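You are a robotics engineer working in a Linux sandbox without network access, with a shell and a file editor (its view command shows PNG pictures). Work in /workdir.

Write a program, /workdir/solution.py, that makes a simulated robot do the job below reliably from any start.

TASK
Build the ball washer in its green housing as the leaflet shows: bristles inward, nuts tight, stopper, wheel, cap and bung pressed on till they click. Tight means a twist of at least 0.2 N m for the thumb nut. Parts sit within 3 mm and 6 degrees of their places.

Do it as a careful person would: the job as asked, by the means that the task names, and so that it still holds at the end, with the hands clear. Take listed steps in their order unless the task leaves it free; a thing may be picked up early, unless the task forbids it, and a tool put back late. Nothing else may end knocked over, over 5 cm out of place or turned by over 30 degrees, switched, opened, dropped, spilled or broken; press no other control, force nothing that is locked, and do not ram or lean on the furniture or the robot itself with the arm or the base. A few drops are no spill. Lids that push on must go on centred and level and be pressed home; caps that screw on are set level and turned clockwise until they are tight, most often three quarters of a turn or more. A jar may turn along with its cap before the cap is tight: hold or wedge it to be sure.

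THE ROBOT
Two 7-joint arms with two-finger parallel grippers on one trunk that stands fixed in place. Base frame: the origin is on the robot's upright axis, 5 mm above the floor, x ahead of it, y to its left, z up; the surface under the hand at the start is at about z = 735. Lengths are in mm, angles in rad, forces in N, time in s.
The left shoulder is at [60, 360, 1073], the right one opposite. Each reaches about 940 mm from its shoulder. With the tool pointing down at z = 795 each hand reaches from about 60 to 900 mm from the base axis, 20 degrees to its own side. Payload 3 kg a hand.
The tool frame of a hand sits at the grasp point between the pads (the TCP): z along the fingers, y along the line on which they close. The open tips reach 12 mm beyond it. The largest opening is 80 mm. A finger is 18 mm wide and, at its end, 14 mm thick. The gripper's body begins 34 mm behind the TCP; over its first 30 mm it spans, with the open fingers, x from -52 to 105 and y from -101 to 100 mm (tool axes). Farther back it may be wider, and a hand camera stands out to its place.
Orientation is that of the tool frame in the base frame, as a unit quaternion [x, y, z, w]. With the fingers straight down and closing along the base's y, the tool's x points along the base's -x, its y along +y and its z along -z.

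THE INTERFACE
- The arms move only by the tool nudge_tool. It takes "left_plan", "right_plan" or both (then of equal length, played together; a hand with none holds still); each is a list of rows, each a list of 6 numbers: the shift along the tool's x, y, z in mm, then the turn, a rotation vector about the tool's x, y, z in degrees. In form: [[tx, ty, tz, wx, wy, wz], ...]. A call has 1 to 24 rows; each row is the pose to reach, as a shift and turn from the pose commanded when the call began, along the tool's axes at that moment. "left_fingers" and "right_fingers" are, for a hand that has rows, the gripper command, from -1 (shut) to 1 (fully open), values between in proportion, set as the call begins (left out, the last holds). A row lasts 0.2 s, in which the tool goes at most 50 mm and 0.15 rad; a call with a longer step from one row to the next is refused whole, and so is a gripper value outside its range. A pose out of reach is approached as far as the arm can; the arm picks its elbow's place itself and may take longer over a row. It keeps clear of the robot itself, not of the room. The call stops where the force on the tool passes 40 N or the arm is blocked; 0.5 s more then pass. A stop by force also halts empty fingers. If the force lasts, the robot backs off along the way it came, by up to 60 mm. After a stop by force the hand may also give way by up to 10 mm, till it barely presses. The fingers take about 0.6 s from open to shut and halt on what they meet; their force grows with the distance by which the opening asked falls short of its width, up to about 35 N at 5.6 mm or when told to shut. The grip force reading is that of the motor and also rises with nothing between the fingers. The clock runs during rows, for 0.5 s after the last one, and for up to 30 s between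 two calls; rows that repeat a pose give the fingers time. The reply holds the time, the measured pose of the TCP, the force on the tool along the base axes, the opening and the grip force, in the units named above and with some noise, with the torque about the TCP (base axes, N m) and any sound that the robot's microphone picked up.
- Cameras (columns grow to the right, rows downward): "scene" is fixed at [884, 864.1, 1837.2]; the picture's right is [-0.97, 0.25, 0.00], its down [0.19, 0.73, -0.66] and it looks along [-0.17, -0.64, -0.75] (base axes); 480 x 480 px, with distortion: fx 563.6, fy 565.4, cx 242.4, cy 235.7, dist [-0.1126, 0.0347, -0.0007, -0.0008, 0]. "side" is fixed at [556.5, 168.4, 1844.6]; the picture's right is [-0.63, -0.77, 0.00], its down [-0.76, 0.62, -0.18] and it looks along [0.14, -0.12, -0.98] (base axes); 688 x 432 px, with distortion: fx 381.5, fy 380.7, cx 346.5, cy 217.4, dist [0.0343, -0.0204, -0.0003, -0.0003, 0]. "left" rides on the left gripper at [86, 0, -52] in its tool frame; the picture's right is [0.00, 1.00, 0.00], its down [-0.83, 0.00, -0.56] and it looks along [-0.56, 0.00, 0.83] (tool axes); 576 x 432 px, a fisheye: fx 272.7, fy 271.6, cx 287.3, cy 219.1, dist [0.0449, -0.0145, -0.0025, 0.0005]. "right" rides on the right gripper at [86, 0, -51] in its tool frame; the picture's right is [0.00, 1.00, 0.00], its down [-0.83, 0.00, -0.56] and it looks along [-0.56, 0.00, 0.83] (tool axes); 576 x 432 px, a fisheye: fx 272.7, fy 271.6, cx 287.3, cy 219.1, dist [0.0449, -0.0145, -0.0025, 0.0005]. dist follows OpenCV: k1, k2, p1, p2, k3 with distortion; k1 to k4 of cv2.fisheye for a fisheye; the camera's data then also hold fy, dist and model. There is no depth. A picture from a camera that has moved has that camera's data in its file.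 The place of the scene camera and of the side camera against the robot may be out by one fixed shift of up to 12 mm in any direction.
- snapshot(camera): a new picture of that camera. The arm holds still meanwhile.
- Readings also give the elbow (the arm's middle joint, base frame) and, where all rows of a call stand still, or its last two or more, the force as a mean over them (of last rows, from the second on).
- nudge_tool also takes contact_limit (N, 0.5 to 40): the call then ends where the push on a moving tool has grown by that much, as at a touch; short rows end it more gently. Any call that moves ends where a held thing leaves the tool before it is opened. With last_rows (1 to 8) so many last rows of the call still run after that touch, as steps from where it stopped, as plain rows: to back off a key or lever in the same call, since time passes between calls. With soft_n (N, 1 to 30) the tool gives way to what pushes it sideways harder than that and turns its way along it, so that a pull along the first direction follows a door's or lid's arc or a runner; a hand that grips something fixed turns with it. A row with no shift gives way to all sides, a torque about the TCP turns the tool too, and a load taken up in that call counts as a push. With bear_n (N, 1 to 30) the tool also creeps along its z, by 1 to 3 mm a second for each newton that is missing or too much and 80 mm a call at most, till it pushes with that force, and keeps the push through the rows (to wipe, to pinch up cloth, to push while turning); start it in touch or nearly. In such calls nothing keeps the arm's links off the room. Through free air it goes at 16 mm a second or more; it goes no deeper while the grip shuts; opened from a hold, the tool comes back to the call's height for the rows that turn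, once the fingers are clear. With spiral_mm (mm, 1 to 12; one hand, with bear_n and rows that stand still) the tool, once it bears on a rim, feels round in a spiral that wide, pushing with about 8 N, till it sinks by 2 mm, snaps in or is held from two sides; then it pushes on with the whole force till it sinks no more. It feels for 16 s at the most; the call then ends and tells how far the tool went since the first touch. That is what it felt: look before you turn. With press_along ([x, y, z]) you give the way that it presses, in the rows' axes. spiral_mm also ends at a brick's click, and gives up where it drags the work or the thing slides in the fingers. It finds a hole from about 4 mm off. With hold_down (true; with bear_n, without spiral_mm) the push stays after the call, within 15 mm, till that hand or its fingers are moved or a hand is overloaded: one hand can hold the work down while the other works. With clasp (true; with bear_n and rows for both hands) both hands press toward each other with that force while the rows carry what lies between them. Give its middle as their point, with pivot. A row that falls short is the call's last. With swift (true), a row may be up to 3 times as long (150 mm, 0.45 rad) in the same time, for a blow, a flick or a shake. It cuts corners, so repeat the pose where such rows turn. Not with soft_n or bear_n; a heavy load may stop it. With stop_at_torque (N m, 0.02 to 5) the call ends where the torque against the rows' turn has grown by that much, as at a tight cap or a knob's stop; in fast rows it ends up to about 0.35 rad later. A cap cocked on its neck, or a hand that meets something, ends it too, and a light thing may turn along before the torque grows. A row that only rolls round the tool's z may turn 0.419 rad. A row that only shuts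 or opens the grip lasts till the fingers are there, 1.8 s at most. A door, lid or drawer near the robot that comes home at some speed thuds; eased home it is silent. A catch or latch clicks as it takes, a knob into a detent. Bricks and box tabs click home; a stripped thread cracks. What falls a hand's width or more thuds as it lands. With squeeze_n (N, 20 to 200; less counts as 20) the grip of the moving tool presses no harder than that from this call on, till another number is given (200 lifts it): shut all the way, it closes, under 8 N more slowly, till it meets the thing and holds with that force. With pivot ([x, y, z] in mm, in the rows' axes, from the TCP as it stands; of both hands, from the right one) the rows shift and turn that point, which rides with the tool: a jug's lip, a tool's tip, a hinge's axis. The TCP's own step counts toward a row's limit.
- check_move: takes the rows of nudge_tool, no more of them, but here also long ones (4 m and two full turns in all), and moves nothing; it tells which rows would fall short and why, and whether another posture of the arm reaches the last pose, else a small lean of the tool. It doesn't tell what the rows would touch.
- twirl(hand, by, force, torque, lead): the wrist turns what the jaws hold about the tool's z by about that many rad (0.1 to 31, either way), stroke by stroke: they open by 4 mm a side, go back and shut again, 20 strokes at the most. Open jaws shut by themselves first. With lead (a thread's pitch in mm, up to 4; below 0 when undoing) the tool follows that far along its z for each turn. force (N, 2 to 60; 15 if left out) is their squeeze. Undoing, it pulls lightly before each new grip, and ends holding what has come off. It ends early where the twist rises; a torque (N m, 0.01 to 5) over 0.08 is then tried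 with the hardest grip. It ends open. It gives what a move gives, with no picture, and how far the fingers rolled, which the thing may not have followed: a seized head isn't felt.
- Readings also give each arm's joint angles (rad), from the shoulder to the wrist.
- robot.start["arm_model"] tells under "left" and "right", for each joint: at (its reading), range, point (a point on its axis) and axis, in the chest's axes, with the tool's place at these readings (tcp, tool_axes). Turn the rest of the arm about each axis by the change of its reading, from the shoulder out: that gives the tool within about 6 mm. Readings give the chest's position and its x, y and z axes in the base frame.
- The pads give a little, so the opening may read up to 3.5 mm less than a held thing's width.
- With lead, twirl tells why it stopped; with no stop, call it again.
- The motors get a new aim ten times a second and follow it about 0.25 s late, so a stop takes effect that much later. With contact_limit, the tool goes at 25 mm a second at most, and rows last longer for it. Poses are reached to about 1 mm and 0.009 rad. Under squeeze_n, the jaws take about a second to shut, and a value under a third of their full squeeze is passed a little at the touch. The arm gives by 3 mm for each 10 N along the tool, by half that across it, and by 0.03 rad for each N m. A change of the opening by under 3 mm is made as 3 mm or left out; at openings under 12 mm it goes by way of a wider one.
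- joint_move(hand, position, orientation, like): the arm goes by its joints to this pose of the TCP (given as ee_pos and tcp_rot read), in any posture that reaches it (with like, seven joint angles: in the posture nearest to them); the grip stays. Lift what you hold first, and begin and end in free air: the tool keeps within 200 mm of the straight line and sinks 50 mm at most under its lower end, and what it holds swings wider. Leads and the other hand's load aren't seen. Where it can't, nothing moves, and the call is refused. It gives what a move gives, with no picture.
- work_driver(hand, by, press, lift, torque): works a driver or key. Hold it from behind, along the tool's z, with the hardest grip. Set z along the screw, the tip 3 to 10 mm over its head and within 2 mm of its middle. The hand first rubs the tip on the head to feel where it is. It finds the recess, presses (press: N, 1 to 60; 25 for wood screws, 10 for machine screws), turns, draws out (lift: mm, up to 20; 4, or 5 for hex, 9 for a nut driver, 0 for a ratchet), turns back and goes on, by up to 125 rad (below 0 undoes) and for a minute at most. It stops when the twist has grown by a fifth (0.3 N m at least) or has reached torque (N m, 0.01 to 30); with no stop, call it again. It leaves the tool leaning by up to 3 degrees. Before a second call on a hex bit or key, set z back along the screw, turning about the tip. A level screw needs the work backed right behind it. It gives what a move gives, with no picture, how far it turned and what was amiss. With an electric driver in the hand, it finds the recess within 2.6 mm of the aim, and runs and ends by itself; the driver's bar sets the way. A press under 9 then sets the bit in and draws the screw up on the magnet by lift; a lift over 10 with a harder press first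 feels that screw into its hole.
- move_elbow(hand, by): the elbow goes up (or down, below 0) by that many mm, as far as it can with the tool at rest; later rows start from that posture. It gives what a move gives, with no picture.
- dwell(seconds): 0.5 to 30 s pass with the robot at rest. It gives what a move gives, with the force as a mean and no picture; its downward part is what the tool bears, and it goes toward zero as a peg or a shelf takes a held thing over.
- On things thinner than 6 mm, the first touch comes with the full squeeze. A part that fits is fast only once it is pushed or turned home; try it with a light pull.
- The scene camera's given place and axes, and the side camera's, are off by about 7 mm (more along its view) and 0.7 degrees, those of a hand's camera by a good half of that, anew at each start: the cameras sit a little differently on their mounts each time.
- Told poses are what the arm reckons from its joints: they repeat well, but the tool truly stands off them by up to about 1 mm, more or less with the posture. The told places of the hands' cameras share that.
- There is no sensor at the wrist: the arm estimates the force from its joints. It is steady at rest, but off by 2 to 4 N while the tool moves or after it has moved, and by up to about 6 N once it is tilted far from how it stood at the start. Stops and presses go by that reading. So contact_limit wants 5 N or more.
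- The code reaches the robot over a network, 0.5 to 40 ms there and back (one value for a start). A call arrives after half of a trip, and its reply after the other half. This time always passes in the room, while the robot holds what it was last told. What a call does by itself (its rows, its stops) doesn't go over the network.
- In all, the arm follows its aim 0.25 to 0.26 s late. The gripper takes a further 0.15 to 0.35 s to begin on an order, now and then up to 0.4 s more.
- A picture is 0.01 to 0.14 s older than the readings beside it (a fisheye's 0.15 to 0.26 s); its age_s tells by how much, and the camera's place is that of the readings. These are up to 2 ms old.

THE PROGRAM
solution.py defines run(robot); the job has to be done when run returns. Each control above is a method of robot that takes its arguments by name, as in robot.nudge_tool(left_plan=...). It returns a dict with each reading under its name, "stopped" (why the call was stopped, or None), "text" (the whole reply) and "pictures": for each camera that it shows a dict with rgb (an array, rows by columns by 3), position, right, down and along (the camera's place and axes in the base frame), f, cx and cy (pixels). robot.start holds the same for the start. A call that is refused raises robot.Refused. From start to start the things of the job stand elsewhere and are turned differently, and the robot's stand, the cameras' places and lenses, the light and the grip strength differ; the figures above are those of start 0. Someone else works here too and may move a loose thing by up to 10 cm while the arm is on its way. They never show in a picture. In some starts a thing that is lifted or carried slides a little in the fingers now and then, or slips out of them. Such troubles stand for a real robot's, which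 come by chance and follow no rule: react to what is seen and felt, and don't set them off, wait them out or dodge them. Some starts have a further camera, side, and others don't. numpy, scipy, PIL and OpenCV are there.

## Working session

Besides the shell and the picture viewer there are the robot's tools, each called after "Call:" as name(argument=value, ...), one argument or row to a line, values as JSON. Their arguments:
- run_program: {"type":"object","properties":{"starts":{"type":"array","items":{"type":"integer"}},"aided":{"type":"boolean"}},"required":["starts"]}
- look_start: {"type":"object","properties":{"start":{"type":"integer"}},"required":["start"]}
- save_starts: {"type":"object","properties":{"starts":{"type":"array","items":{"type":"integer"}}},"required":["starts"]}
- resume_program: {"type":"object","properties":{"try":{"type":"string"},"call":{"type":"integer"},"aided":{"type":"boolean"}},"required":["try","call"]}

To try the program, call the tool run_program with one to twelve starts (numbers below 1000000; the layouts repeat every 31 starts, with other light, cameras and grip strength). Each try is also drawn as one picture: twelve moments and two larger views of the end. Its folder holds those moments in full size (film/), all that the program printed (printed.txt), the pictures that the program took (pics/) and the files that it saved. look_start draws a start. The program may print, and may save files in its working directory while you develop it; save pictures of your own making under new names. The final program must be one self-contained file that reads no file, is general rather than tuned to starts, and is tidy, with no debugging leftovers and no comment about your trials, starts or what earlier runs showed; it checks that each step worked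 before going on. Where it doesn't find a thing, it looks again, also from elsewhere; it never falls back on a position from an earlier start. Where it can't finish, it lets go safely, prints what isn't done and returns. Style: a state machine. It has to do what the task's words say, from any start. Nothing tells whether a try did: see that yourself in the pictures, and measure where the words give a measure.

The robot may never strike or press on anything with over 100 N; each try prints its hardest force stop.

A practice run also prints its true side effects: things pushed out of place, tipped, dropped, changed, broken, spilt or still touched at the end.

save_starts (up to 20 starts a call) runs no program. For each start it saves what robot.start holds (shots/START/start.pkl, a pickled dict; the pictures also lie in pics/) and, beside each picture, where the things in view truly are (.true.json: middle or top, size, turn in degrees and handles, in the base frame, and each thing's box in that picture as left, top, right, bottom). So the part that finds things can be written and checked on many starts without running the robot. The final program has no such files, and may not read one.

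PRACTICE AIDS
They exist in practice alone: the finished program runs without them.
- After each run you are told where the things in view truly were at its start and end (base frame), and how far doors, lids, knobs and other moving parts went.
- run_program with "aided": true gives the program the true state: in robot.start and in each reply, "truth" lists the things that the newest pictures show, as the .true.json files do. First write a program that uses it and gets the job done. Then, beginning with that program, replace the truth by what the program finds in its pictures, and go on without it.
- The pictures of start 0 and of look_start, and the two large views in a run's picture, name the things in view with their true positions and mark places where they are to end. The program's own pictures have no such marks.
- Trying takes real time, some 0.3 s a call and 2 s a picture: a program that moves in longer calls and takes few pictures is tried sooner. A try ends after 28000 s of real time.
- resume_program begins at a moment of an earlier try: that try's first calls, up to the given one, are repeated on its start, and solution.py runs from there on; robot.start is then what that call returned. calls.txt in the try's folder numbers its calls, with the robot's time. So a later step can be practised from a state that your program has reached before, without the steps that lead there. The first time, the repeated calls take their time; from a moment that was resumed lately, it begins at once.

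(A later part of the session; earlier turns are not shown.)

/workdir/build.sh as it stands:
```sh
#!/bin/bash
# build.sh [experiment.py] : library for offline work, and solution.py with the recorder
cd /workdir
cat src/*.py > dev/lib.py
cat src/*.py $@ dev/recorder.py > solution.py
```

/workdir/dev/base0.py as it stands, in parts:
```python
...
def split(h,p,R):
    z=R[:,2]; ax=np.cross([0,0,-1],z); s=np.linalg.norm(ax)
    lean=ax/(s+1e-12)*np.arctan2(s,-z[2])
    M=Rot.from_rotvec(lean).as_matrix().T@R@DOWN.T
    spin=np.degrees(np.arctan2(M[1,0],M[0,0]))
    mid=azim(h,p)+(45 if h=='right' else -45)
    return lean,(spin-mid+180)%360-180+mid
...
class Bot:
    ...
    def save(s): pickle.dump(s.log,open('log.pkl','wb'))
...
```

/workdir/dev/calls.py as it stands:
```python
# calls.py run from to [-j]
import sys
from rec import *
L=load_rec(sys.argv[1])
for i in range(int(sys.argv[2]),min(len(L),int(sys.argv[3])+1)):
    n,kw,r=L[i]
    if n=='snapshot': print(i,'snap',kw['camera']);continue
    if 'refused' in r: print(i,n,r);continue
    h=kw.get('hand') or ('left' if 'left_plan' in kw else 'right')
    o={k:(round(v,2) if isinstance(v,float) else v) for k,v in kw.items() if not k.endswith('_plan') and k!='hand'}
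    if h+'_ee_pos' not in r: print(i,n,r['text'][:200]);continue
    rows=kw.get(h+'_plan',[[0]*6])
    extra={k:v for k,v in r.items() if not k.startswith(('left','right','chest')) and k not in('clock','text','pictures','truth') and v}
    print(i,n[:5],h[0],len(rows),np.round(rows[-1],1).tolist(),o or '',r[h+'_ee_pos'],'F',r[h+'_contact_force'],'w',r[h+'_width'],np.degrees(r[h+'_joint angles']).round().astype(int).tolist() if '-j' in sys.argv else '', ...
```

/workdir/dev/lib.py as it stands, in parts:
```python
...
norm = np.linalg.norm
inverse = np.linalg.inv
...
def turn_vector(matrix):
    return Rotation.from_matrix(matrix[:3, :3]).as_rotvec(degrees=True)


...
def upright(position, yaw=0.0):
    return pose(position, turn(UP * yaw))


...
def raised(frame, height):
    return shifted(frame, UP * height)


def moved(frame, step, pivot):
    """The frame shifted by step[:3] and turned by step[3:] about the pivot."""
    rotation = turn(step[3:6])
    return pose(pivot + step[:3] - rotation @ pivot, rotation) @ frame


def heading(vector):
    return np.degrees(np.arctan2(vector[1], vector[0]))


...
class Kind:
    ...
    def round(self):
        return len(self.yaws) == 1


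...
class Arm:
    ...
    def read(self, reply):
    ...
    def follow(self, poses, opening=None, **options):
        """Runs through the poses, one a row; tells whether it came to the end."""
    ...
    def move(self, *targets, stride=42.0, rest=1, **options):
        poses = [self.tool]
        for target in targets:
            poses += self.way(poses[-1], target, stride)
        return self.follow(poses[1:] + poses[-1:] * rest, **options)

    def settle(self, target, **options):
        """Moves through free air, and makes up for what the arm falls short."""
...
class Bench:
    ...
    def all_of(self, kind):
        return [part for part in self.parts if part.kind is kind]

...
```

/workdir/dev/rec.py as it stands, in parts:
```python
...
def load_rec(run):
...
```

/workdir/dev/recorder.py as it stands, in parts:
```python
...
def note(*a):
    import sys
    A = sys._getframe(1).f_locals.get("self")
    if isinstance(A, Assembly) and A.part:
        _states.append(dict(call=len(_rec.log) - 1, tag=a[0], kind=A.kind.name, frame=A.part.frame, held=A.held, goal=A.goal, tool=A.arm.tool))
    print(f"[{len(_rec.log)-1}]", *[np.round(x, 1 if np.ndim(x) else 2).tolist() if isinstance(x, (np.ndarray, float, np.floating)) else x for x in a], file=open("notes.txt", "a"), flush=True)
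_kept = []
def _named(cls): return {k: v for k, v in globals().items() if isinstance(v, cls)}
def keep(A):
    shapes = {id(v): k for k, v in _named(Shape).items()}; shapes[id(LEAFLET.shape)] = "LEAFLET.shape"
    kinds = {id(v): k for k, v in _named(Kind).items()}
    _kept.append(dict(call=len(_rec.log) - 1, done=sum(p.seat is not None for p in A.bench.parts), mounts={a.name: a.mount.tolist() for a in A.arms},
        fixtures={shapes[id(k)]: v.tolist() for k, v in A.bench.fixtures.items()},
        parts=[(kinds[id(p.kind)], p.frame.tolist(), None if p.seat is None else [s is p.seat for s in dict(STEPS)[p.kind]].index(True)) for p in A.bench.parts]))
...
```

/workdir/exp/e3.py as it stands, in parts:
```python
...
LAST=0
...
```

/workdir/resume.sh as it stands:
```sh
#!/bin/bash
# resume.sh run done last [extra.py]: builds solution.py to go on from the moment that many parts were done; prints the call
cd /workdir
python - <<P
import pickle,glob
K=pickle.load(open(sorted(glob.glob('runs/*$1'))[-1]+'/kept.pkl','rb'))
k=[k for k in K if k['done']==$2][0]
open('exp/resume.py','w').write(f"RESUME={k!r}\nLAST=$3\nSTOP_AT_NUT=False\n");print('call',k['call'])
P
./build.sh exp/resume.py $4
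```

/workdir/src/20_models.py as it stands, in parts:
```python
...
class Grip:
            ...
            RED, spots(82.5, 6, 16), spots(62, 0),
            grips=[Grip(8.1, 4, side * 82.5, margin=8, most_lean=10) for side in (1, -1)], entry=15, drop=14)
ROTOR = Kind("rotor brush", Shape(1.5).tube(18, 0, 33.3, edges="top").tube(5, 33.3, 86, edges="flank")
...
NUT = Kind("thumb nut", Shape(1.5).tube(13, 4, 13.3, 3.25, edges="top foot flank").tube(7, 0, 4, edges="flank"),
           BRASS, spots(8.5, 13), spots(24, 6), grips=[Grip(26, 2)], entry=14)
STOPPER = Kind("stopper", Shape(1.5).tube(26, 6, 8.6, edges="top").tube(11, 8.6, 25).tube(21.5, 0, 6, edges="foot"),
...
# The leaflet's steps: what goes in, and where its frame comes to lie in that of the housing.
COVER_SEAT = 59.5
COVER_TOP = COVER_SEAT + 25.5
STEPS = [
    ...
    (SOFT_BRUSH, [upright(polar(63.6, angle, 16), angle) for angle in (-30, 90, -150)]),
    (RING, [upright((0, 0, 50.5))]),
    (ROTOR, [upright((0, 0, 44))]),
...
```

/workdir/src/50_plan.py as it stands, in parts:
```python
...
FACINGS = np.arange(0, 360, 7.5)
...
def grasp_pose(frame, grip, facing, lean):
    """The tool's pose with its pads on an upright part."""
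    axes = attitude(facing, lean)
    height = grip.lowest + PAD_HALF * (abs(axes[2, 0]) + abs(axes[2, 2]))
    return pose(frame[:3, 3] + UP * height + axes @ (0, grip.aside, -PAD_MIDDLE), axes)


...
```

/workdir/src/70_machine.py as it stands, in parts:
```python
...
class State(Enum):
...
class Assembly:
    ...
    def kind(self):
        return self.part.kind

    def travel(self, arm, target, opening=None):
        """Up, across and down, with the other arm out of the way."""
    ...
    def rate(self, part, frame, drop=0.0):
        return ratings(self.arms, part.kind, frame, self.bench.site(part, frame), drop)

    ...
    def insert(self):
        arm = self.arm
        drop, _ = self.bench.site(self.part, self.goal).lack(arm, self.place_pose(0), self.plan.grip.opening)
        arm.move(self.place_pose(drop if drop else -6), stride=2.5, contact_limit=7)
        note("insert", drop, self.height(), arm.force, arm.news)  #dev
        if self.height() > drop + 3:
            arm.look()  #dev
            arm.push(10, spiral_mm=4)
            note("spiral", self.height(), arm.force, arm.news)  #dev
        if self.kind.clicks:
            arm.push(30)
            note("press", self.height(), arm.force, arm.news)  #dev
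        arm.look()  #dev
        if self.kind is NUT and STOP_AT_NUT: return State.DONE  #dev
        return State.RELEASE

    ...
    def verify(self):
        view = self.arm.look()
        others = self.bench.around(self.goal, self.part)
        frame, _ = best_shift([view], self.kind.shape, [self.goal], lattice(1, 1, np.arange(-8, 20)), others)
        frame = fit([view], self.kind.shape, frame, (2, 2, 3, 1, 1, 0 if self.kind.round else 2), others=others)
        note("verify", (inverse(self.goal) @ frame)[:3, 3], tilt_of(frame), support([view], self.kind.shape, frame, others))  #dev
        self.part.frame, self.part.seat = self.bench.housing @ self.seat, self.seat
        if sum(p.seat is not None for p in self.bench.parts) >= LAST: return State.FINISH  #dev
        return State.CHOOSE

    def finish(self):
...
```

```bash
cd /workdir && python - <<'E'
p='src/20_models.py';s=open(p).read()
s=s.replace("COVER_SEAT = 59.5\nCOVER_TOP = COVER_SEAT + 25.5","COVER_SEAT = 61.3\nCOVER_TOP = COVER_SEAT + 26.2")
s=s.replace("upright((0, 0, 50.5))","upright((0, 0, 51.7))")
s=s.replace("most_lean=10) for side in (1, -1)], entry=15, drop=14","most_lean=10) for side in (1, -1)], entry=14, drop=12")
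s=s.replace("grips=[Grip(26, 2)], entry=14","grips=[Grip(26, 3.5)], entry=12")
open(p,'w').write(s)
p='src/50_plan.py';s=open(p).read()
s+='''

def stroke_plan(table):
    """The arm, lean and facings (clockwise) of the best stroke that turns a rated nut."""
    options = []
    for (arm, _, lean), (facings, costs) in table.items():
        for first, count in itertools.product(range(len(facings)), range(4, 22)):
            which = np.arange(first, first - count, -1)
            options.append((costs[which].max() + 0.05 * abs(lean) + 25 / count, arm, lean, facings[which]))
    return min(options, key=lambda option: option[0])
'''
open(p,'w').write(s)
p='src/70_machine.py';s=open(p).read()
s=s.replace("        if self.kind is NUT and STOP_AT_NUT: return State.DONE  #dev\n","")
s=s.replace('''        if sum(p.seat is not None for p in self.bench.parts) >= LAST: return State.FINISH  #dev
        return State.CHOOSE
''','''        if self.kind is NUT and all(nut.seat is not None for nut in self.bench.all_of(NUT)):
            return State.TIGHTEN
        if sum(p.seat is not None for p in self.bench.parts) >= LAST: return State.FINISH  #dev
        return State.CHOOSE

    def reach_for_nut(self, nut):
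        """Brings open fingers round a nut; gives the arm and the poses of a stroke."""
        cost, arm, lean, facings = stroke_plan(self.rate(nut, nut.frame))
        note("stroke", arm.name, lean, facings[0], facings[-1], cost)  #dev
        stroke = [grasp_pose(nut.frame, NUT.grips[0], facing, lean) for facing in facings]
        self.travel(arm, raised(stroke[0], 30), opening=NUT.grips[0].opening)
        arm.settle(stroke[0], stride=4, contact_limit=10)
        return arm, stroke

    def turn_nut(self, arm, stroke, push=0.0, **options):
        """One stroke and the way back; tells whether it ran to its end."""
        arm.follow([arm.tool], 0)
        ended = arm.follow([raised(tool, -push) for tool in stroke], **options)
        note("turn", ended, arm.width, arm.force, truth_of(NUT, arm.tool))  #dev
        arm.follow([arm.tool], NUT.grips[0].opening)
        reached = int(np.argmin([norm(turn_vector(inverse(tool) @ arm.tool)) for tool in stroke]))
        arm.follow(stroke[reached::-1] + stroke[:1])
        return ended

    def tighten(self):
        keep(self)  #dev
        nuts = self.bench.all_of(NUT)
        for nut in nuts:
            arm, stroke = self.reach_for_nut(nut)
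            steps = int(5.3 * len(FACINGS))
            while steps > 0:
                self.turn_nut(arm, stroke[:steps + 1], 1.5 if steps > 4 * len(FACINGS) else 0.2)
                steps -= len(stroke) - 1
            arm.move(raised(arm.tool, 30), stride=8)
        for nut in nuts * 2:
            arm, stroke = self.reach_for_nut(nut)
            count = 0
            for _ in range(20):
                count += not self.turn_nut(arm, stroke, stop_at_torque=0.2)
                if count == 3: break
            for _ in range(2):
                self.turn_nut(arm, stroke)
            arm.move(raised(arm.tool, 30), stride=8)
        return State.CHOOSE
''')
open(p,'w').write(s)
p='dev/recorder.py';s=open(p).read()
s=s.replace("_kept = []",'''def truth_of(kind, frame):
    T = [t for t in _rec.log[-1][2].get("truth", []) if kind.name in t["name"]]
    if not T: return None
    t = min(T, key=lambda t: norm(t["centre"] - frame[:3, 3]))
    return t["foot_top_z"][0], t["yaw"], [c.get("tilt") for c in _rec.log[-1][2]["truth"] if "cover" in c["name"]]
_kept = []''')
open(p,'w').write(s)
E
./resume.sh 013_start2 10 16
```

```text
call 501
```

Call:
resume_program(
  try="013_start2",
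  call=501,
  aided=true,
)

```text
start 2: the program ran to its end; ended at 1938 s after 611 calls; force stops 1, the hardest at 40 N; side effects: bw lid is still touched; bw nut is still touched; picture: runs/017_start2/film.png
truly, at the start (base frame, mm): floor brush middle [629.0, 386.0, 764.0], turned -102.0 degrees; stiff brush middle [633.0, -200.0, 787.0], turned -94.0 degrees; soft brush middle [626.0, -294.0, 787.0], turned -94.0 degrees; stiff brush middle [629.0, -247.0, 787.0], turned -94.0 degrees; soft brush middle [623.0, -341.0, 787.0], turned -94.0 degrees; stiff brush middle [616.0, -435.0, 787.0], turned -94.0 degrees; soft brush middle [619.0, -388.0, 787.0], turned -94.0 degrees; rotor brush middle [730.0, -435.0, 794.0], turned -97.0 degrees; seal ring middle [769.0, -281.0, 754.0], turned -95.0 degrees; washer cover middle [828.0, 263.0, 771.0], turned -96.0 degrees; bearing bush middle [628.0, 168.0, 769.0], turned -86.0 degrees; towel post middle [672.0, 254.0, 805.0], turned -86.0 degrees; groove brush middle [677.0, 179.0, 794.0], turned -86.0 degrees; thumb nut middle [545.0, -52.0, 757.0], turned -105.0 degrees; thumb nut middle [528.0, -235.0, 757.0], turned -79.0 degrees; thumb nut middle [567.0, -326.0, 757.0], turned -86.0 degrees
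truly, at the end (base frame, mm): floor brush middle [750.0, -10.0, 780.0], turned 177.0 degrees; stiff brush middle [743.0, -73.0, 798.0], turned 173.0 degrees; soft brush middle [756.0, 52.0, 798.0], turned -6.0 degrees; stiff brush middle [806.0, 16.0, 798.0], turned -65.0 degrees; soft brush middle [801.0, -47.0, 798.0], turned -126.0 degrees; stiff brush middle [698.0, 26.0, 798.0], turned 55.0 degrees; soft brush middle [692.0, -36.0, 798.0], turned 115.0 degrees; rotor brush middle [750.0, -10.0, 838.0], turned -65.0 degrees; seal ring middle [750.0, -10.0, 806.0], turned -65.0 degrees; washer cover middle [761.0, -13.0, 832.0], turned -96.0 degrees; bearing bush middle [628.0, 168.0, 769.0], turned -86.0 degrees; towel post middle [672.0, 254.0, 805.0], turned -86.0 degrees; groove brush middle [677.0, 179.0, 794.0], turned -86.0 degrees; thumb nut middle [716.0, 83.0, 845.0], turned -105.0 degrees; thumb nut middle [848.0, -20.0, 845.0], turned -65.0 degrees; thumb nut middle [699.0, -96.0, 845.0], turned -56.0 degrees
Traceback (most recent call last):
  File "solution.py", line 1396, in run
    try: _run(_rec)
         ~~~~^^^^^^
  File "solution.py", line 1340, in run
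    Assembly(robot).run()
    ~~~~~~~~~~~~~~~~~~~^^
  File "solution.py", line 1108, in run
    state = getattr(self, state.name.lower())()
  File "solution.py", line 1326, in tighten
    count += not self.turn_nut(arm, stroke, stop_at_torque=0.2)
                 ~~~~~~~~~~~~~^^^^^^^^^^^^^^^^^^^^^^^^^^^^^^^^^
  File "solution.py", line 1305, in turn_nut
    ended = arm.follow([raised(tool, -push) for tool in stroke], **options)
  File "solution.py", line 832, in follow
    self.read(self.robot.nudge_tool(**{self.name + "_plan": rows}, **options))
              ~~~~~~~~~~~~~~~~~~~~~^^^^^^^^^^^^^^^^^^^^^^^^^^^^^^^^^^^^^^^^^^
  File "solution.py", line 1357, in call
    try: rep = getattr(s._r, name)(**kw)
               ~~~~~~~~~~~~~~~~~~~^^^^^^
Refused: row 1 steps farther than a row can; nothing moved

cpu 11 calls 611
```

```bash
cd /workdir && f=$(ls -d runs/* | tail -1)/notes.txt; grep -v "seen\|goal\|held" $f | sed -E 's/stopped in row [0-9]+ \((left|right) hand\): //; s/the force on the tool changed by as much as was asked; the ?/touch/' | awk '/turn/{printf "%s%s%s ", ($3=="True"?"":"!"), $8,$9; next}{print ""; printf "%s ", substr($0,1,220)}' | sed 's/\.0,/,/g'
```

```text
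[2] == thumb nut [98.9, 0.0] right 25 195.0 16.97 26 1.68 
[26] width 25.0 26 [-0.1, 0.6, 0.1] 
[43] insert 0.0 6.09 [0.7, -0.1, -2.0] ['touch'] 
[50] verify [-0.2, 0.3, 4.1] 0.22 0.81 
[50] == thumb nut [-41.8, 89.6] left 0 97.5 114.47 26 0.01 
[73] width 24.8 26 [1.1, 0.1, 0.5] 
[86] insert 0.0 6.31 [1.6, -0.6, 1.5] ['touchc'] 
[93] verify [0.3, -0.9, 4.3] 0.02 0.83 
[93] == thumb nut [-41.8, -89.6] right 0 232.5 249.47 26 0.01 
[117] width 24.7 26 [0.1, 0.8, -0.5] 
[132] insert 0.0 6.29 [0.7, 1.3, -0.3] ['touch'] 
[139] verify [-0.1, 0.6, 4.5] 0.9 0.73 
[139] stroke left 0 189.47 39.47 1.45 (843,127, (843,-23, (842,-173, (842,37, (842,-114, (841,95, (841,-56, (840,153, (840,2, (840,-150, (839,57, (839,-94, (838,161, 
[203] stroke right 25 39.47 339.47 5.85 (843,35, (843,-27, (843,-90, (843,-152, (843,146, (843,84, (842,24, (842,-37, (842,-95, (842,-153, (842,147, (842,86, (841,27, (841,-33, (841,-94, (841,-153, (841,147, (841,102, (840,54, (840,23, (840,-7, (840,-36, (840,-66, (840,-96, (840,-126, (840,-156, (840,-156, (840,174, (840,173, (840,174, (840,173, (840,-171, 
[344] stroke right 0 324.47 174.47 1.44 (843,142, (843,-8, (842,-159, (842,52, (842,-99, (841,111, (841,-39, (840,170, (840,20, (840,-131, (839,72, (839,-80, (838,175, 
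[404] stroke left 0 189.47 39.47 1.45 (838,11, !(838,-73, !(838,-91, !(838,-94, (838,-101, (838,-104, 
[441] stroke right 25 39.47 339.47 5.85 (840,174, !(840,163, (840,102, !(840,97, !(840,53, (839,-7, (839,-67, 
[483] stroke right 0 324.47 174.47 1.44 !(838,25, (838,-53, !(838,-53, (838,-54, !(838,-54, (838,-55, (838,-56, 
[519] stroke left 0 189.47 39.47 1.45 (838,-104, !(838,-104, !(838,-104, (838,-104, (838,-104, (838,-104, (838,-104, !(838,-104, (838,-105, (838,-105, 
[572] stroke right 25 39.47 339.47 5.85 (839,-126, !(839,175, (839,115, (839,55, (838,-5, (838,-66, 
```

```bash
cd /workdir/dev; python - <<'E'
from rec import *
L=load_rec('017_start2')
def row(i):
    n,kw,r=L[i]
    if 'right_ee_pos' not in r: return
    R=Rotation.from_quat(r['right_tcp_rot']).as_matrix()
    print(i,n[:5],len(kw.get('right_plan',[])),kw.get('right_fingers',''),r['right_ee_pos'],round(heading(R[:,0])),np.round(r['right_contact_force']).astype(int).tolist(),r['right_width'],np.degrees(r['right_joint angles']).round().astype(int).tolist(),np.round(r['right_elbow']).astype(int).tolist(),(r['stopped'] or '')[28:110])
for i in [213,214,216,218,248,250,272,274,276,278,280,282,284,286,288,290,316,318,320,322,340,342,600,602,604,605,606,607,608,609]: row(i)
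E
```

```text
213 nudge 10  [846.8, -20.8, 854.5] 40 [1, 0, -3] 37.6 [14, 65, 14, 56, -7, 35, -197] [366, -261, 1131] 
214 nudge 3  [846.3, -21.9, 855.3] 39 [1, 0, 0] 37.6 [14, 65, 14, 57, -7, 35, -197] [365, -261, 1133] 
216 nudge 1 -1.0 [846.4, -21.4, 854.4] 39 [2, -1, -1] 25.0 [14, 65, 14, 57, -7, 35, -197] [366, -261, 1132] 
218 nudge 1 -0.050000000000000044 [846.3, -20.0, 854.4] -20 [-1, 1, -3] 38.2 [32, 72, -13, 42, -8, 50, -126] [346, -205, 1094] 
248 nudge 1 -1.0 [846.0, -21.6, 854.2] 40 [6, -6, -3] 24.7 [8, 67, 25, 56, -22, 37, -191] [372, -279, 1125] 
250 nudge 1 -0.050000000000000044 [845.6, -19.9, 854.2] -21 [0, 0, -3] 37.6 [27, 72, -1, 40, -22, 52, -122] [352, -215, 1092] 
272 nudge 1 -1.0 [846.1, -21.4, 855.4] 39 [5, -6, -2] 24.7 [6, 68, 29, 56, -26, 37, -189] [374, -285, 1123] 
274 nudge 1 -0.050000000000000044 [846.1, -19.8, 855.1] -20 [-2, 0, -2] 37.6 [25, 72, 3, 40, -26, 53, -121] [354, -218, 1092] 
276 nudge 1 -1.0 [846.8, -21.0, 854.4] 39 [5, -8, -1] 24.8 [6, 69, 29, 55, -26, 38, -189] [374, -284, 1121] 
278 nudge 1 -0.050000000000000044 [845.6, -19.9, 854.1] -20 [0, -1, -4] 37.6 [25, 72, 4, 40, -27, 53, -121] [354, -218, 1090] 
280 nudge 1 -1.0 [846.8, -20.8, 855.7] 39 [7, -6, -4] 24.7 [6, 68, 29, 56, -27, 37, -188] [374, -286, 1123] 
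282 nudge 1 -0.050000000000000044 [846.5, -19.9, 855.5] -21 [0, 0, -2] 37.6 [25, 72, 4, 39, -27, 54, -121] [354, -219, 1090] 
284 nudge 1 -1.0 [846.7, -20.9, 853.9] 40 [8, -6, -1] 25.0 [6, 69, 30, 55, -27, 37, -189] [375, -286, 1120] 
286 nudge 1 -0.050000000000000044 [846.2, -20.0, 853.9] -21 [-1, 0, -3] 38.2 [25, 72, 4, 40, -28, 53, -120] [354, -219, 1092] 
288 nudge 1 -1.0 [846.4, -20.9, 856.2] 40 [6, -7, -2] 24.5 [6, 69, 30, 56, -27, 38, -189] [375, -287, 1121] 
290 nudge 1 -0.050000000000000044 [846.6, -20.3, 855.9] -21 [0, 2, -3] 37.4 [25, 72, 4, 40, -28, 53, -120] [354, -219, 1092] 
316 nudge 1 -1.0 [846.7, -20.9, 854.1] 39 [12, -10, -1] 24.7 [6, 69, 31, 56, -29, 38, -187] [375, -287, 1120] 
318 nudge 1 -0.050000000000000044 [846.3, -20.0, 854.2] -20 [-2, 1, -2] 37.6 [24, 72, 6, 40, -29, 53, -120] [355, -220, 1092] 
320 nudge 1 -1.0 [846.4, -20.9, 855.4] 39 [11, -8, 0] 24.5 [5, 69, 31, 56, -29, 37, -188] [375, -288, 1121] 
322 nudge 1 -0.050000000000000044 [846.2, -20.0, 855.6] -20 [0, 2, -2] 37.4 [24, 72, 6, 39, -29, 54, -121] [355, -220, 1090] 
340 nudge 1 -1.0 [846.3, -21.2, 854.0] 39 [12, -9, -1] 24.7 [5, 69, 31, 56, -29, 37, -188] [375, -289, 1120] 
342 nudge 1 -0.050000000000000044 [846.1, -20.5, 853.9] -5 [-1, 3, -3] 37.6 [19, 67, 11, 51, -31, 43, -134] [359, -238, 1121] 
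600 nudge 10  [846.6, -20.0, 853.1] 39 [-1, 0, -2] 37.4 [12, 66, 18, 56, -12, 36, -195] [368, -267, 1128] 
602 nudge 9  [847.1, -20.5, 853.3] -21 [12, 2, -3] 24.7 [30, 72, -9, 40, -13, 52, -125] [349, -209, 1090] 
604 nudge 10  [844.4, -19.3, 856.1] 39 [-1, 1, -3] 37.6 [11, 66, 20, 57, -15, 35, -193] [369, -271, 1133] 
605 nudge 1 -1.0 [845.8, -21.7, 856.7] 39 [1, -2, -3] 24.5 [11, 66, 20, 57, -14, 35, -194] [369, -272, 1132] 
606 nudge 9  [845.8, -19.7, 856.6] -20 [3, -3, 1] 24.5 [29, 71, -7, 41, -15, 51, -124] [349, -210, 1096] 
607 nudge 1 -0.050000000000000044 [845.8, -19.8, 856.6] -20 [0, 0, -2] 38.3 [29, 71, -7, 42, -15, 51, -124] [349, -210, 1096] 
608 nudge 10  [844.4, -17.3, 852.3] -19 [-1, -1, -1] 38.3 [29, 72, -6, 42, -16, 51, -125] [349, -209, 1096] ): the force on the tool passed its limit at 40 N (the readings are from after the
609 nudge 1 -1.0 [844.1, -19.3, 852.5] -19 [-6, -5, -2] 24.5 [29, 71, -7, 42, -16, 51, -125] [349, -210, 1096] 
```

```bash
cd /workdir && cat > exp/e4.py <<'E'
LAST=0
def run(robot):
    arm=Arm(robot,"right")
    arm.follow([raised(arm.tool,20)]*8)
    t=arm.tool
    def turned(a): return moved(t,np.array([0,0,0,0,0,a]),t[:3,3])
    def go(a0,angles):
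        arm.tool=turned(a0); arm.follow([turned(a) for a in angles]); E=[(arm.tool-t)[:3,3]]
        for _ in range(4):
            arm.read(robot.dwell(seconds=0.7)); E.append((arm.tool-t)[:3,3])
        note(a0,angles[-1],len(angles),np.array(E),turn_vector(inverse(turned(angles[-1]))@arm.tool))
    for n in (8,8,16,24):
        go(0,np.linspace(0,-60,n+1)[1:]); go(-60,np.linspace(-60,0,n+1)[1:])
    go(0,[-7.5,-15,-22.5,-30]);go(-30,[-37.5,-45]);go(-45,[-52.5,-60]);go(-60,[-52.5,-45]);go(-45,[-37.5,-30])
E
./build.sh exp/e4.py; sed -n 714,718p runs/017_start2/calls.txt
```

```text
714 1091.7 s nudge_tool
715 1094.2 s nudge_tool
716 1095.4 s nudge_tool
717 1096.5 s nudge_tool
718 1097.6 s nudge_tool
```

Call:
resume_program(
  try="017_start2",
  call=716,
)

```text
start 2: the program ran to its end; ended at 1192 s after 67 calls; force stops 0; side effects: none; picture: runs/018_start2/film.png
truly, at the start (base frame, mm): floor brush middle [629.0, 386.0, 764.0], turned -102.0 degrees; stiff brush middle [633.0, -200.0, 787.0], turned -94.0 degrees; soft brush middle [626.0, -294.0, 787.0], turned -94.0 degrees; stiff brush middle [629.0, -247.0, 787.0], turned -94.0 degrees; soft brush middle [623.0, -341.0, 787.0], turned -94.0 degrees; stiff brush middle [616.0, -435.0, 787.0], turned -94.0 degrees; soft brush middle [619.0, -388.0, 787.0], turned -94.0 degrees; rotor brush middle [730.0, -435.0, 794.0], turned -97.0 degrees; seal ring middle [769.0, -281.0, 754.0], turned -95.0 degrees; washer cover middle [828.0, 263.0, 771.0], turned -96.0 degrees; bearing bush middle [628.0, 168.0, 769.0], turned -86.0 degrees; towel post middle [672.0, 254.0, 805.0], turned -86.0 degrees; groove brush middle [677.0, 179.0, 794.0], turned -86.0 degrees; thumb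 nut middle [545.0, -52.0, 757.0], turned -105.0 degrees; thumb nut middle [528.0, -235.0, 757.0], turned -79.0 degrees; thumb nut middle [567.0, -326.0, 757.0], turned -86.0 degrees
truly, at the end (base frame, mm): floor brush middle [750.0, -10.0, 780.0], turned 177.0 degrees; soft brush middle [692.0, -36.0, 798.0], turned 115.0 degrees; rotor brush middle [750.0, -10.0, 838.0], turned -65.0 degrees; seal ring middle [749.0, -10.0, 806.0], turned -65.0 degrees; washer cover middle [762.0, -12.0, 832.0], turned -96.0 degrees; bearing bush middle [628.0, 168.0, 769.0], turned -86.0 degrees; towel post middle [672.0, 254.0, 805.0], turned -86.0 degrees; groove brush middle [677.0, 179.0, 794.0], turned -86.0 degrees; thumb nut middle [716.0, 83.0, 845.0], turned 161.0 degrees; thumb nut middle [848.0, -20.0, 851.0], turned 95.0 degrees; thumb nut middle [699.0, -96.0, 851.0], turned -68.0 degrees; hatch stopper middle [927.0, -405.0, 763.0], turned -61.0 degrees; hand wheel middle [530.0, -402.0, 765.0], turned -86.0 degrees; wheel cap middle [625.0, 215.0, 771.0], turned -86.0 degrees; drain bung middle [622.0, 260.0, 774.0], turned -86.0 degrees; leaflet middle [1020.0, -23.0, 883.0], turned -96.0 degrees
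cpu 0 calls 68
```

```bash
cd /workdir && cut -c1-200 $(ls -d runs/* | tail -1)/notes.txt
```

```text
[7] 0 -60.0 8 [[-0.6, 0.2, 0.3], [-0.4, 0.2, 0.3], [-0.4, 0.2, 0.2], [-0.4, 0.2, 0.3], [-0.4, 0.2, 0.3]] [-0.0, 0.1, -0.1]
[12] -60 0.0 8 [[-0.2, 0.1, 0.6], [-0.2, -0.1, 0.6], [-0.2, -0.1, 0.6], [-0.2, -0.1, 0.6], [-0.2, -0.1, 0.6]] [0.2, -0.0, 0.3]
[17] 0 -60.0 8 [[-0.4, 0.3, 0.7], [-0.3, 0.3, 0.7], [-0.3, 0.3, 0.7], [-0.3, 0.3, 0.7], [-0.3, 0.2, 0.7]] [-0.1, -0.1, 0.1]
[22] -60 0.0 8 [[-0.3, 0.4, 0.5], [-0.5, 0.1, 0.6], [-0.5, 0.1, 0.6], [-0.5, 0.1, 0.6], [-0.5, 0.1, 0.6]] [-0.1, -0.1, 0.1]
[27] 0 -60.0 16 [[-0.3, -0.3, -0.2], [-0.2, -0.1, 0.3], [-0.2, -0.1, 0.2], [-0.2, -0.2, 0.2], [-0.2, -0.1, 0.2]] [-0.0, -0.2, 0.1]
[32] -60 0.0 16 [[-0.9, 0.6, 0.9], [-0.9, 0.4, 0.7], [-0.9, 0.4, 0.8], [-0.9, 0.4, 0.8], [-0.9, 0.4, 0.8]] [-0.3, 0.2, 0.3]
[37] 0 -60.0 24 [[-0.8, 0.5, 0.4], [-0.6, 0.0, 0.1], [-0.6, 0.0, 0.1], [-0.6, 0.0, 0.1], [-0.6, 0.0, 0.1]] [0.2, -0.2, 0.2]
[42] -60 0.0 24 [[-0.4, -0.2, 0.6], [-0.5, 0.1, 0.4], [-0.5, 0.0, 0.4], [-0.5, 0.1, 0.4], [-0.5, 0.0, 0.4]] [0.0, -0.1, 0.1]
[47] 0 -30 4 [[0.0, -0.1, 0.8], [-0.1, 0.0, 0.5], [-0.1, 0.0, 0.5], [-0.1, 0.0, 0.5], [-0.1, 0.0, 0.5]] [-0.1, -0.1, 0.2]
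[52] -30 -45 2 [[-0.1, -0.1, 1.0], [-0.5, 0.5, 0.3], [-0.5, 0.5, 0.2], [-0.5, 0.5, 0.2], [-0.5, 0.5, 0.2]] [-0.2, -0.1, -0.1]
[57] -45 -60 2 [[-1.0, 0.6, 0.4], [-0.7, 0.2, 0.4], [-0.7, 0.2, 0.4], [-0.7, 0.2, 0.4], [-0.7, 0.2, 0.4]] [-0.0, -0.2, 0.2]
[62] -60 -45 2 [[-0.6, 0.6, -0.3], [-0.6, 0.4, -0.1], [-0.6, 0.4, -0.1], [-0.6, 0.4, -0.1], [-0.6, 0.4, -0.1]] [-0.3, -0.1, 0.0]
[67] -45 -30 2 [[0.0, 0.2, 1.1], [0.0, 0.2, 0.9], [0.0, 0.2, 1.0], [0.0, 0.2, 1.0], [0.0, 0.2, 0.9]] [-0.1, -0.2, 0.3]
```

```bash
cd /workdir/dev; python - <<'E'
from rec import *
L=load_rec('017_start2')
def row(i):
    n,kw,r=L[i]
    if 'right_ee_pos' not in r: return
    R=Rotation.from_quat(r['right_tcp_rot']).as_matrix()
    t=[t for t in r['truth'] if 'nut' in t['name'] and t['centre'][0]>800][0]
    print(i,r['clock'],len(kw.get('right_plan',[])),np.round(kw['right_plan'][-1][:3],1),r['right_ee_pos'],round(heading(R[:,0]),1),round(R[2,1]*57,1),round(R[2,0]*57,1),np.round(r['right_contact_force']).astype(int).tolist(),r['right_width'],t['yaw'],[l for l in r['text'].split('\n') if not l.startswith(('left_','right_','chest','clock'))])
for i in list(range(218,223))+list(range(286,291))+list(range(322,331)): row(i)
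E
```

```text
218 1101.4 1 [ 0. -0.  0.] [846.3, -20.0, 854.4] -20.4 -0.0 24.1 [-1, 1, -3] 38.2 34.0 ["right joints allow a turn about the tool's z of: [4.363, -1.571]"]
219 1104.0 10 [ 0.6  1.  -0.3] [846.6, -20.2, 854.1] 39.7 0.3 23.9 [0, 1, -1] 38.2 34.0 ["right joints allow a turn about the tool's z of: [5.934, -0.349]"]
220 1105.1 1 [0. 0. 0.] [847.1, -21.0, 854.0] 39.6 0.3 23.9 [1, -1, -1] 25.0 33.0 ["right joints allow a turn about the tool's z of: [5.934, -0.349]"]
221 1107.5 9 [-0.2 -1.6  0.6] [846.9, -20.2, 854.2] -20.5 0.0 24.2 [6, -3, -1] 24.8 -27.0 ["right joints allow a turn about the tool's z of: [4.363, -1.571]"]
222 1109.0 1 [ 0. -0.  0.] [846.8, -20.1, 854.0] -20.4 -0.0 24.1 [-1, 0, -3] 38.0 -27.0 ["right joints allow a turn about the tool's z of: [4.363, -1.571]"]
286 1229.0 1 [-0.  0.  0.] [846.2, -20.0, 853.9] -20.8 0.1 24.3 [-1, 0, -3] 38.2 100.0 ["right joints allow a turn about the tool's z of: [4.363, -1.571]"]
287 1231.5 10 [ 0.9  0.9 -0.7] [843.2, -15.6, 855.6] 39.8 -0.4 24.1 [2, -2, -2] 38.2 114.0 ["right joints allow a turn about the tool's z of: [5.76, -0.349]"]
288 1232.7 1 [0. 0. 0.] [846.4, -20.9, 856.2] 39.6 -0.3 24.1 [6, -7, -2] 24.5 114.0 ["right joints allow a turn about the tool's z of: [5.76, -0.349]"]
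289 1235.0 9 [-0.1 -1.   1.6] [846.6, -20.1, 855.9] -20.5 0.1 24.2 [6, -6, 0] 24.5 54.0 ["right joints allow a turn about the tool's z of: [4.363, -1.571]"]
290 1236.3 1 [ 0. -0.  0.] [846.6, -20.3, 855.9] -20.6 0.1 24.2 [0, 2, -3] 37.4 54.0 ["right joints allow a turn about the tool's z of: [4.363, -1.571]"]
322 1299.6 1 [ 0. -0.  0.] [846.2, -20.0, 855.6] -20.1 0.1 23.8 [0, 2, -2] 37.4 -156.0 ["right joints allow a turn about the tool's z of: [4.363, -1.571]"]
323 1302.1 10 [0.2 0.9 0.9] [842.5, -15.9, 853.9] 39.2 0.1 23.9 [0, -2, -4] 38.2 -126.0 ["right joints allow a turn about the tool's z of: [5.76, -0.349]"]
324 1303.3 1 [-0.  0.  0.] [846.3, -21.2, 854.0] 39.0 0.0 24.1 [11, -11, -3] 24.7 -127.0 ["right joints allow a turn about the tool's z of: [5.76, -0.349]"]
325 1305.7 9 [ 1.  -1.2 -0.3] [846.1, -19.9, 853.9] -20.5 0.2 24.0 [12, -8, -1] 24.7 174.0 ["right joints allow a turn about the tool's z of: [4.363, -1.571]"]
326 1307.0 1 [0. 0. 0.] [846.2, -20.0, 854.0] -20.2 0.2 24.0 [-2, 1, -1] 37.6 174.0 ["right joints allow a turn about the tool's z of: [4.363, -1.571]"]
327 1309.5 10 [ 0.9  0.9 -0.6] [842.2, -16.0, 855.2] 39.1 -0.0 24.2 [2, -6, -1] 38.3 -126.0 ["right joints allow a turn about the tool's z of: [5.76, -0.349]"]
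328 1310.6 1 [ 0.  0. -0.] [846.7, -21.0, 855.7] 39.4 0.1 24.4 [13, -8, -2] 24.5 -127.0 ["right joints allow a turn about the tool's z of: [5.76, -0.349]"]
329 1313.1 9 [-0.1 -1.3  1.1] [846.6, -20.0, 855.9] -20.6 0.1 24.1 [12, -10, -1] 24.5 173.0 ["right joints allow a turn about the tool's z of: [4.363, -1.571]"]
330 1315.0 1 [-0.  0.  0.] [846.6, -20.0, 855.9] -20.4 0.1 24.1 [-1, 2, -2] 37.4 174.0 ["right joints allow a turn about the tool's z of: [4.363, -1.571]"]
```

```bash
cd /workdir && cat > exp/e4.py <<'E'
LAST=0
def run(robot):
    arm=Arm(robot,"right")
    arm.follow([raised(arm.tool,16)]*8)
    t=arm.tool
    def turned(a): return moved(t,np.array([0,0,0,0,0,a]),t[:3,3])
    def go(a0,a1,n):
        arm.follow([turned(a) for a in np.linspace(a0,a1,n+1)]); E=[(arm.tool-t)[:3,3]]
        arm.read(robot.dwell(seconds=1)); E.append((arm.tool-t)[:3,3])
        note(a0,a1,n,np.array(E),np.degrees(_rec.log[-1][2]['right_joint angles']).round(),arm.elbow.round())
    for a,n in ((60,8),(60,8),(60,10),(60,10),(60,16),(60,16),(52.5,7),(52.5,7),(45,6),(45,6),(60,8),(60,8),(67.5,18)):
        go(0,a,n); go(a,0,n)
    r=robot.move_elbow(hand="right",by=30); arm.read(r); note(arm.news,arm.elbow)
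    for a,n in ((60,8),(-15,2),(-22.5,3)):
        go(0,a,n); go(a,0,n)
E
./build.sh exp/e4.py
```

```text
(no output)
```

Call:
resume_program(
  try="017_start2",
  call=827,
)

```text
start 2: the program ran to its end; ended at 1383 s after 39 calls; force stops 2, the hardest at 41 N; side effects: bw nut is still touched; picture: runs/019_start2/film.png
truly, at the start (base frame, mm): floor brush middle [629.0, 386.0, 764.0], turned -102.0 degrees; stiff brush middle [633.0, -200.0, 787.0], turned -94.0 degrees; soft brush middle [626.0, -294.0, 787.0], turned -94.0 degrees; stiff brush middle [629.0, -247.0, 787.0], turned -94.0 degrees; soft brush middle [623.0, -341.0, 787.0], turned -94.0 degrees; stiff brush middle [616.0, -435.0, 787.0], turned -94.0 degrees; soft brush middle [619.0, -388.0, 787.0], turned -94.0 degrees; rotor brush middle [730.0, -435.0, 794.0], turned -97.0 degrees; seal ring middle [769.0, -281.0, 754.0], turned -95.0 degrees; washer cover middle [828.0, 263.0, 771.0], turned -96.0 degrees; bearing bush middle [628.0, 168.0, 769.0], turned -86.0 degrees; towel post middle [672.0, 254.0, 805.0], turned -86.0 degrees; groove brush middle [677.0, 179.0, 794.0], turned -86.0 degrees; thumb nut middle [545.0, -52.0, 757.0], turned -105.0 degrees; thumb nut middle [528.0, -235.0, 757.0], turned -79.0 degrees; thumb nut middle [567.0, -326.0, 757.0], turned -86.0 degrees
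truly, at the end (base frame, mm): stiff brush middle [743.0, -73.0, 798.0], turned 173.0 degrees; soft brush middle [692.0, -36.0, 798.0], turned 115.0 degrees; rotor brush middle [750.0, -10.0, 838.0], turned -65.0 degrees; seal ring middle [749.0, -10.0, 806.0], turned -65.0 degrees; washer cover middle [762.0, -12.0, 832.0], turned -96.0 degrees; bearing bush middle [628.0, 168.0, 769.0], turned -86.0 degrees; towel post middle [672.0, 254.0, 805.0], turned -86.0 degrees; groove brush middle [677.0, 179.0, 794.0], turned -86.0 degrees; thumb nut middle [716.0, 83.0, 845.0], turned 161.0 degrees; thumb nut middle [848.0, -20.0, 847.0], turned -145.0 degrees; thumb nut middle [699.0, -96.0, 851.0], turned -68.0 degrees; hatch stopper middle [927.0, -405.0, 763.0], turned -61.0 degrees; hand wheel middle [530.0, -402.0, 765.0], turned -86.0 degrees; wheel cap middle [625.0, 215.0, 771.0], turned -86.0 degrees; drain bung middle [622.0, 260.0, 774.0], turned -86.0 degrees; leaflet middle [1020.0, -23.0, 883.0], turned -96.0 degrees
Traceback (most recent call last):
  File "solution.py", line 1408, in run
    try: _run(_rec)
         ~~~~^^^^^^
  File "solution.py", line 1352, in run
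    go(0,a,n); go(a,0,n)
    ~~^^^^^^^
  File "solution.py", line 1348, in go
    arm.follow([turned(a) for a in np.linspace(a0,a1,n+1)]); E=[(arm.tool-t)[:3,3]]
    ~~~~~~~~~~^^^^^^^^^^^^^^^^^^^^^^^^^^^^^^^^^^^^^^^^^^^^^
  File "solution.py", line 832, in follow
    self.read(self.robot.nudge_tool(**{self.name + "_plan": rows}, **options))
              ~~~~~~~~~~~~~~~~~~~~~^^^^^^^^^^^^^^^^^^^^^^^^^^^^^^^^^^^^^^^^^^
  File "solution.py", line 1369, in call
    try: rep = getattr(s._r, name)(**kw)
               ~~~~~~~~~~~~~~~~~~~^^^^^^
Refused: row 1 steps farther than a row can; nothing moved

cpu 0 calls 40
```

```bash
cd /workdir && cut -c1-200 $(ls -d runs/* | tail -1)/notes.txt | sed 's/\.0\([],]\)/\1/g'
```

```text
[4] 0 60 8 [[0.7, -4.6, 0.9], [0.8, -4.6, 0.9]] [6, 67, 30, 57, -29, 39, -187] [374, -288, 1128]
[6] 60 0 8 [[0.7, -0.1, 2.7], [0.7, -0.1, 2.7]] [24, 71, 6, 41, -29, 54, -120] [354, -220, 1097]
[8] 0 60 8 [[1.4, -4, 3], [1.4, -4, 3]] [6, 67, 30, 57, -29, 38, -187] [374, -288, 1129]
[10] 60 0 8 [[1.2, -0.2, 2.9], [1.1, -0.2, 3]] [24, 71, 6, 41, -29, 54, -120] [354, -220, 1100]
[12] 0 60 10 [[1.4, -3.8, 2.8], [1.4, -3.8, 2.8]] [6, 67, 30, 57, -29, 38, -187] [374, -287, 1128]
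[14] 60 0 10 [[0.4, 0, 2.4], [0.4, 0, 2.4]] [24, 72, 6, 40, -29, 55, -121] [354, -220, 1095]
[16] 0 60 10 [[1.9, -3.9, 1.8], [1.9, -3.8, 1.8]] [6, 68, 30, 57, -29, 38, -187] [374, -288, 1127]
[18] 60 0 10 [[1.7, -0.3, 2.1], [1.7, -0.3, 2.1]] [24, 72, 6, 40, -29, 54, -120] [354, -219, 1095]
[20] 0 60 16 [[1.8, -3.6, 1.9], [1.8, -3.6, 1.9]] [6, 68, 30, 57, -29, 38, -187] [374, -288, 1127]
[22] 60 0 16 [[1.1, -0.1, 1.6], [1.1, -0.1, 1.6]] [24, 72, 6, 40, -29, 55, -121] [354, -220, 1094]
[24] 0 60 16 [[1.1, -4.1, 1.7], [1.2, -4.1, 1.7]] [5, 68, 30, 57, -29, 38, -187] [374, -289, 1127]
[26] 60 0 16 [[-0.1, 0, 1], [-0.1, 0, 1]] [24, 72, 7, 40, -30, 55, -120] [354, -219, 1095]
[28] 0 52.5 7 [[-0.2, -3.9, 0.9], [-0.1, -3.9, 0.9]] [7, 66, 27, 58, -30, 37, -177] [371, -282, 1133]
[30] 52.5 0 7 [[0.1, 0.3, 0.8], [0.1, 0.3, 0.8]] [24, 73, 7, 37, -29, 56, -121] [354, -218, 1087]
[32] 0 52.5 7 [[0.9, -3.8, -0.6], [0.9, -3.8, -0.6]] [7, 67, 27, 58, -30, 36, -177] [372, -283, 1130]
[34] 52.5 0 7 [[0.7, 0.1, -1.5], [0.7, 0.1, -1.5]] [24, 73, 7, 38, -30, 56, -120] [354, -218, 1087]
[36] 0 45 6 [[0.7, -3.4, -1.4], [0.7, -3.4, -1.4]] [10, 66, 23, 58, -31, 37, -168] [369, -273, 1133]
[38] 45 0 6 [[0.8, -3.2, -1.4], [0.8, -3.2, -1.4]] [11, 65, 21, 58, -31, 37, -163] [368, -269, 1134]
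```

```bash
cd /workdir/dev; python calls.py 019_start2 2 9 -m | cut -c1-250; python calls.py 019_start2 35 37 -m | cut -c1-330; python - <<'E'
from rec import *
L=load_rec('019_start2');print(np.round(L[3][1]['right_plan'],1).tolist())
print([np.degrees(j['range']).round().tolist() for j in load_rec('013_start2')[0][2]['arm_model']['right']['joints']])
im=Image.open('/workdir/runs/019_start2/film.png');print(im.size)
w,h=im.size;im.crop((0,h-w//2*3//4-60,w,h)).resize((1100,int((w//2*3//4+60)*1100/w))).save('/workdir/v/a.png')
E
```

```text
2 nudge r 8 [6.7, 0.0, -14.5, 0.0, 0.0, -0.0]  [842.8, -18.8, 858.2] F [5.7, -5.6, -18.0] w 24.5  [0.01, -0.41, 0.02] 
3 nudge r 9 [0.0, -0.0, 0.0, 24.7, 0.6, -54.7]  [843.5, -23.4, 859.1] F [2.3, -18.8, -16.7] w 24.5  [0.13, -0.05, -0.18] 
4 dwell r 1 [0, 0, 0, 0, 0, 0] {'seconds': 1} [843.6, -23.4, 859.1] F [2.5, -18.6, -16.8] w 24.5  [0.1, -0.06, -0.2] 
5 nudge r 9 [1.8, -4.1, 1.7, -24.3, -0.3, 54.7]  [843.5, -18.9, 860.9] F [8.3, -15.5, -12.5] w 24.1  [-0.03, -0.25, -0.28] 
6 dwell r 1 [0, 0, 0, 0, 0, 0] {'seconds': 1} [843.5, -18.9, 860.9] F [7.7, -15.4, -12.9] w 24.1  [-0.03, -0.25, -0.29] 
7 nudge r 9 [-1.7, 0.1, 2.2, 24.8, 0.3, -54.9]  [844.2, -22.8, 861.2] F [7.7, -23.8, -10.1] w 24.1  [-0.02, -0.01, -0.36] 
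8 dwell r 1 [0, 0, 0, 0, 0, 0] {'seconds': 1} [844.2, -22.8, 861.2] F [7.2, -24.3, -9.7] w 24.1  [-0.07, -0.03, -0.35] 
9 nudge r 9 [0.1, -4.0, 3.3, -24.2, -0.8, 54.5]  [844.0, -19.0, 861.1] F [4.5, -23.1, -1.9] w 24.1  [-0.45, -0.4, -0.3] 
35 nudge r 7 [0.1, 0.4, -1.6, 18.9, 0.4, -40.9]  [843.5, -22.2, 856.8] F [4.0, -32.9, 7.1] w 24.5  [-0.13, -0.16, -0.2] {'stops so far': '1, the hardest at 41 N'}
36 dwell r 1 [0, 0, 0, 0, 0, 0] {'seconds': 1} [843.5, -22.2, 856.8] F [4.5, -33.3, 7.1] w 24.5  [-0.11, -0.13, -0.2] {'stops so far': '1, the hardest at 41 N'}
37 nudge r 7 [1.3, -3.4, -1.0, -18.2, -0.5, 40.8]  [843.6, -22.0, 856.8] F [-3.0, -2.1, -2.7] w 24.5  [-0.07, -0.28, -0.12] {'stopped': 'stopped in row 3 (right hand): the force on the tool passed its limit at 40 N (the readings are from after the stop); the commanded pose is now the measured one', 'stops so far': '2, the hardes
[[0.0, 0.0, 0.0, -0.0, 0.0, 0.0], [0.0, 0.0, 0.0, 3.1, 0.1, -6.8], [0.0, 0.0, 0.0, 6.2, 0.1, -13.7], [0.0, 0.0, 0.0, 9.2, 0.2, -20.5], [0.0, 0.0, 0.0, 12.3, 0.3, -27.3], [0.0, 0.0, 0.0, 15.4, 0.4, -34.2], [0.0, -0.0, 0.0, 18.5, 0.4, -41.0], [0.0, 0.0, 0.0, 21.6, 0.5, -47.9], [0.0, -0.0, 0.0, 24.7, 0.6, -54.7]]Traceback (most recent call last):
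  File "<stdin>", line 3, in <module>
KeyError: 'joints'
```

Call:
resume_program(
  try="017_start2",
  call=828,
)

```text
start 2: the program ran to its end; ended at 1433 s after 64 calls; force stops 0; side effects: none; picture: runs/020_start2/film.png
truly, at the start (base frame, mm): floor brush middle [629.0, 386.0, 764.0], turned -102.0 degrees; stiff brush middle [633.0, -200.0, 787.0], turned -94.0 degrees; soft brush middle [626.0, -294.0, 787.0], turned -94.0 degrees; stiff brush middle [629.0, -247.0, 787.0], turned -94.0 degrees; soft brush middle [623.0, -341.0, 787.0], turned -94.0 degrees; stiff brush middle [616.0, -435.0, 787.0], turned -94.0 degrees; soft brush middle [619.0, -388.0, 787.0], turned -94.0 degrees; rotor brush middle [730.0, -435.0, 794.0], turned -97.0 degrees; seal ring middle [769.0, -281.0, 754.0], turned -95.0 degrees; washer cover middle [828.0, 263.0, 771.0], turned -96.0 degrees; bearing bush middle [628.0, 168.0, 769.0], turned -86.0 degrees; towel post middle [672.0, 254.0, 805.0], turned -86.0 degrees; groove brush middle [677.0, 179.0, 794.0], turned -86.0 degrees; thumb nut middle [545.0, -52.0, 757.0], turned -105.0 degrees; thumb nut middle [528.0, -235.0, 757.0], turned -79.0 degrees; thumb nut middle [567.0, -326.0, 757.0], turned -86.0 degrees
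truly, at the end (base frame, mm): stiff brush middle [743.0, -73.0, 798.0], turned 173.0 degrees; soft brush middle [692.0, -36.0, 798.0], turned 115.0 degrees; rotor brush middle [750.0, -10.0, 838.0], turned -65.0 degrees; seal ring middle [749.0, -10.0, 806.0], turned -65.0 degrees; washer cover middle [762.0, -12.0, 832.0], turned -96.0 degrees; bearing bush middle [628.0, 168.0, 769.0], turned -86.0 degrees; towel post middle [672.0, 254.0, 805.0], turned -86.0 degrees; groove brush middle [677.0, 179.0, 794.0], turned -86.0 degrees; thumb nut middle [716.0, 83.0, 845.0], turned 161.0 degrees; thumb nut middle [848.0, -20.0, 847.0], turned 173.0 degrees; thumb nut middle [699.0, -96.0, 851.0], turned -68.0 degrees; hatch stopper middle [927.0, -405.0, 763.0], turned -61.0 degrees; hand wheel middle [530.0, -402.0, 765.0], turned -86.0 degrees; wheel cap middle [625.0, 215.0, 771.0], turned -86.0 degrees; drain bung middle [622.0, 260.0, 774.0], turned -86.0 degrees; leaflet middle [1020.0, -23.0, 883.0], turned -96.0 degrees
Traceback (most recent call last):
  File "solution.py", line 1408, in run
    try: _run(_rec)
         ~~~~^^^^^^
  File "solution.py", line 1355, in run
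    go(0,a,n); go(a,0,n)
    ~~^^^^^^^
  File "solution.py", line 1348, in go
    arm.follow([turned(a) for a in np.linspace(a0,a1,n+1)]); E=[(arm.tool-t)[:3,3]]
    ~~~~~~~~~~^^^^^^^^^^^^^^^^^^^^^^^^^^^^^^^^^^^^^^^^^^^^^
  File "solution.py", line 832, in follow
    self.read(self.robot.nudge_tool(**{self.name + "_plan": rows}, **options))
              ~~~~~~~~~~~~~~~~~~~~~^^^^^^^^^^^^^^^^^^^^^^^^^^^^^^^^^^^^^^^^^^
  File "solution.py", line 1369, in call
    try: rep = getattr(s._r, name)(**kw)
               ~~~~~~~~~~~~~~~~~~~^^^^^^
Refused: row 1 steps farther than a row can; nothing moved

cpu 0 calls 65
```

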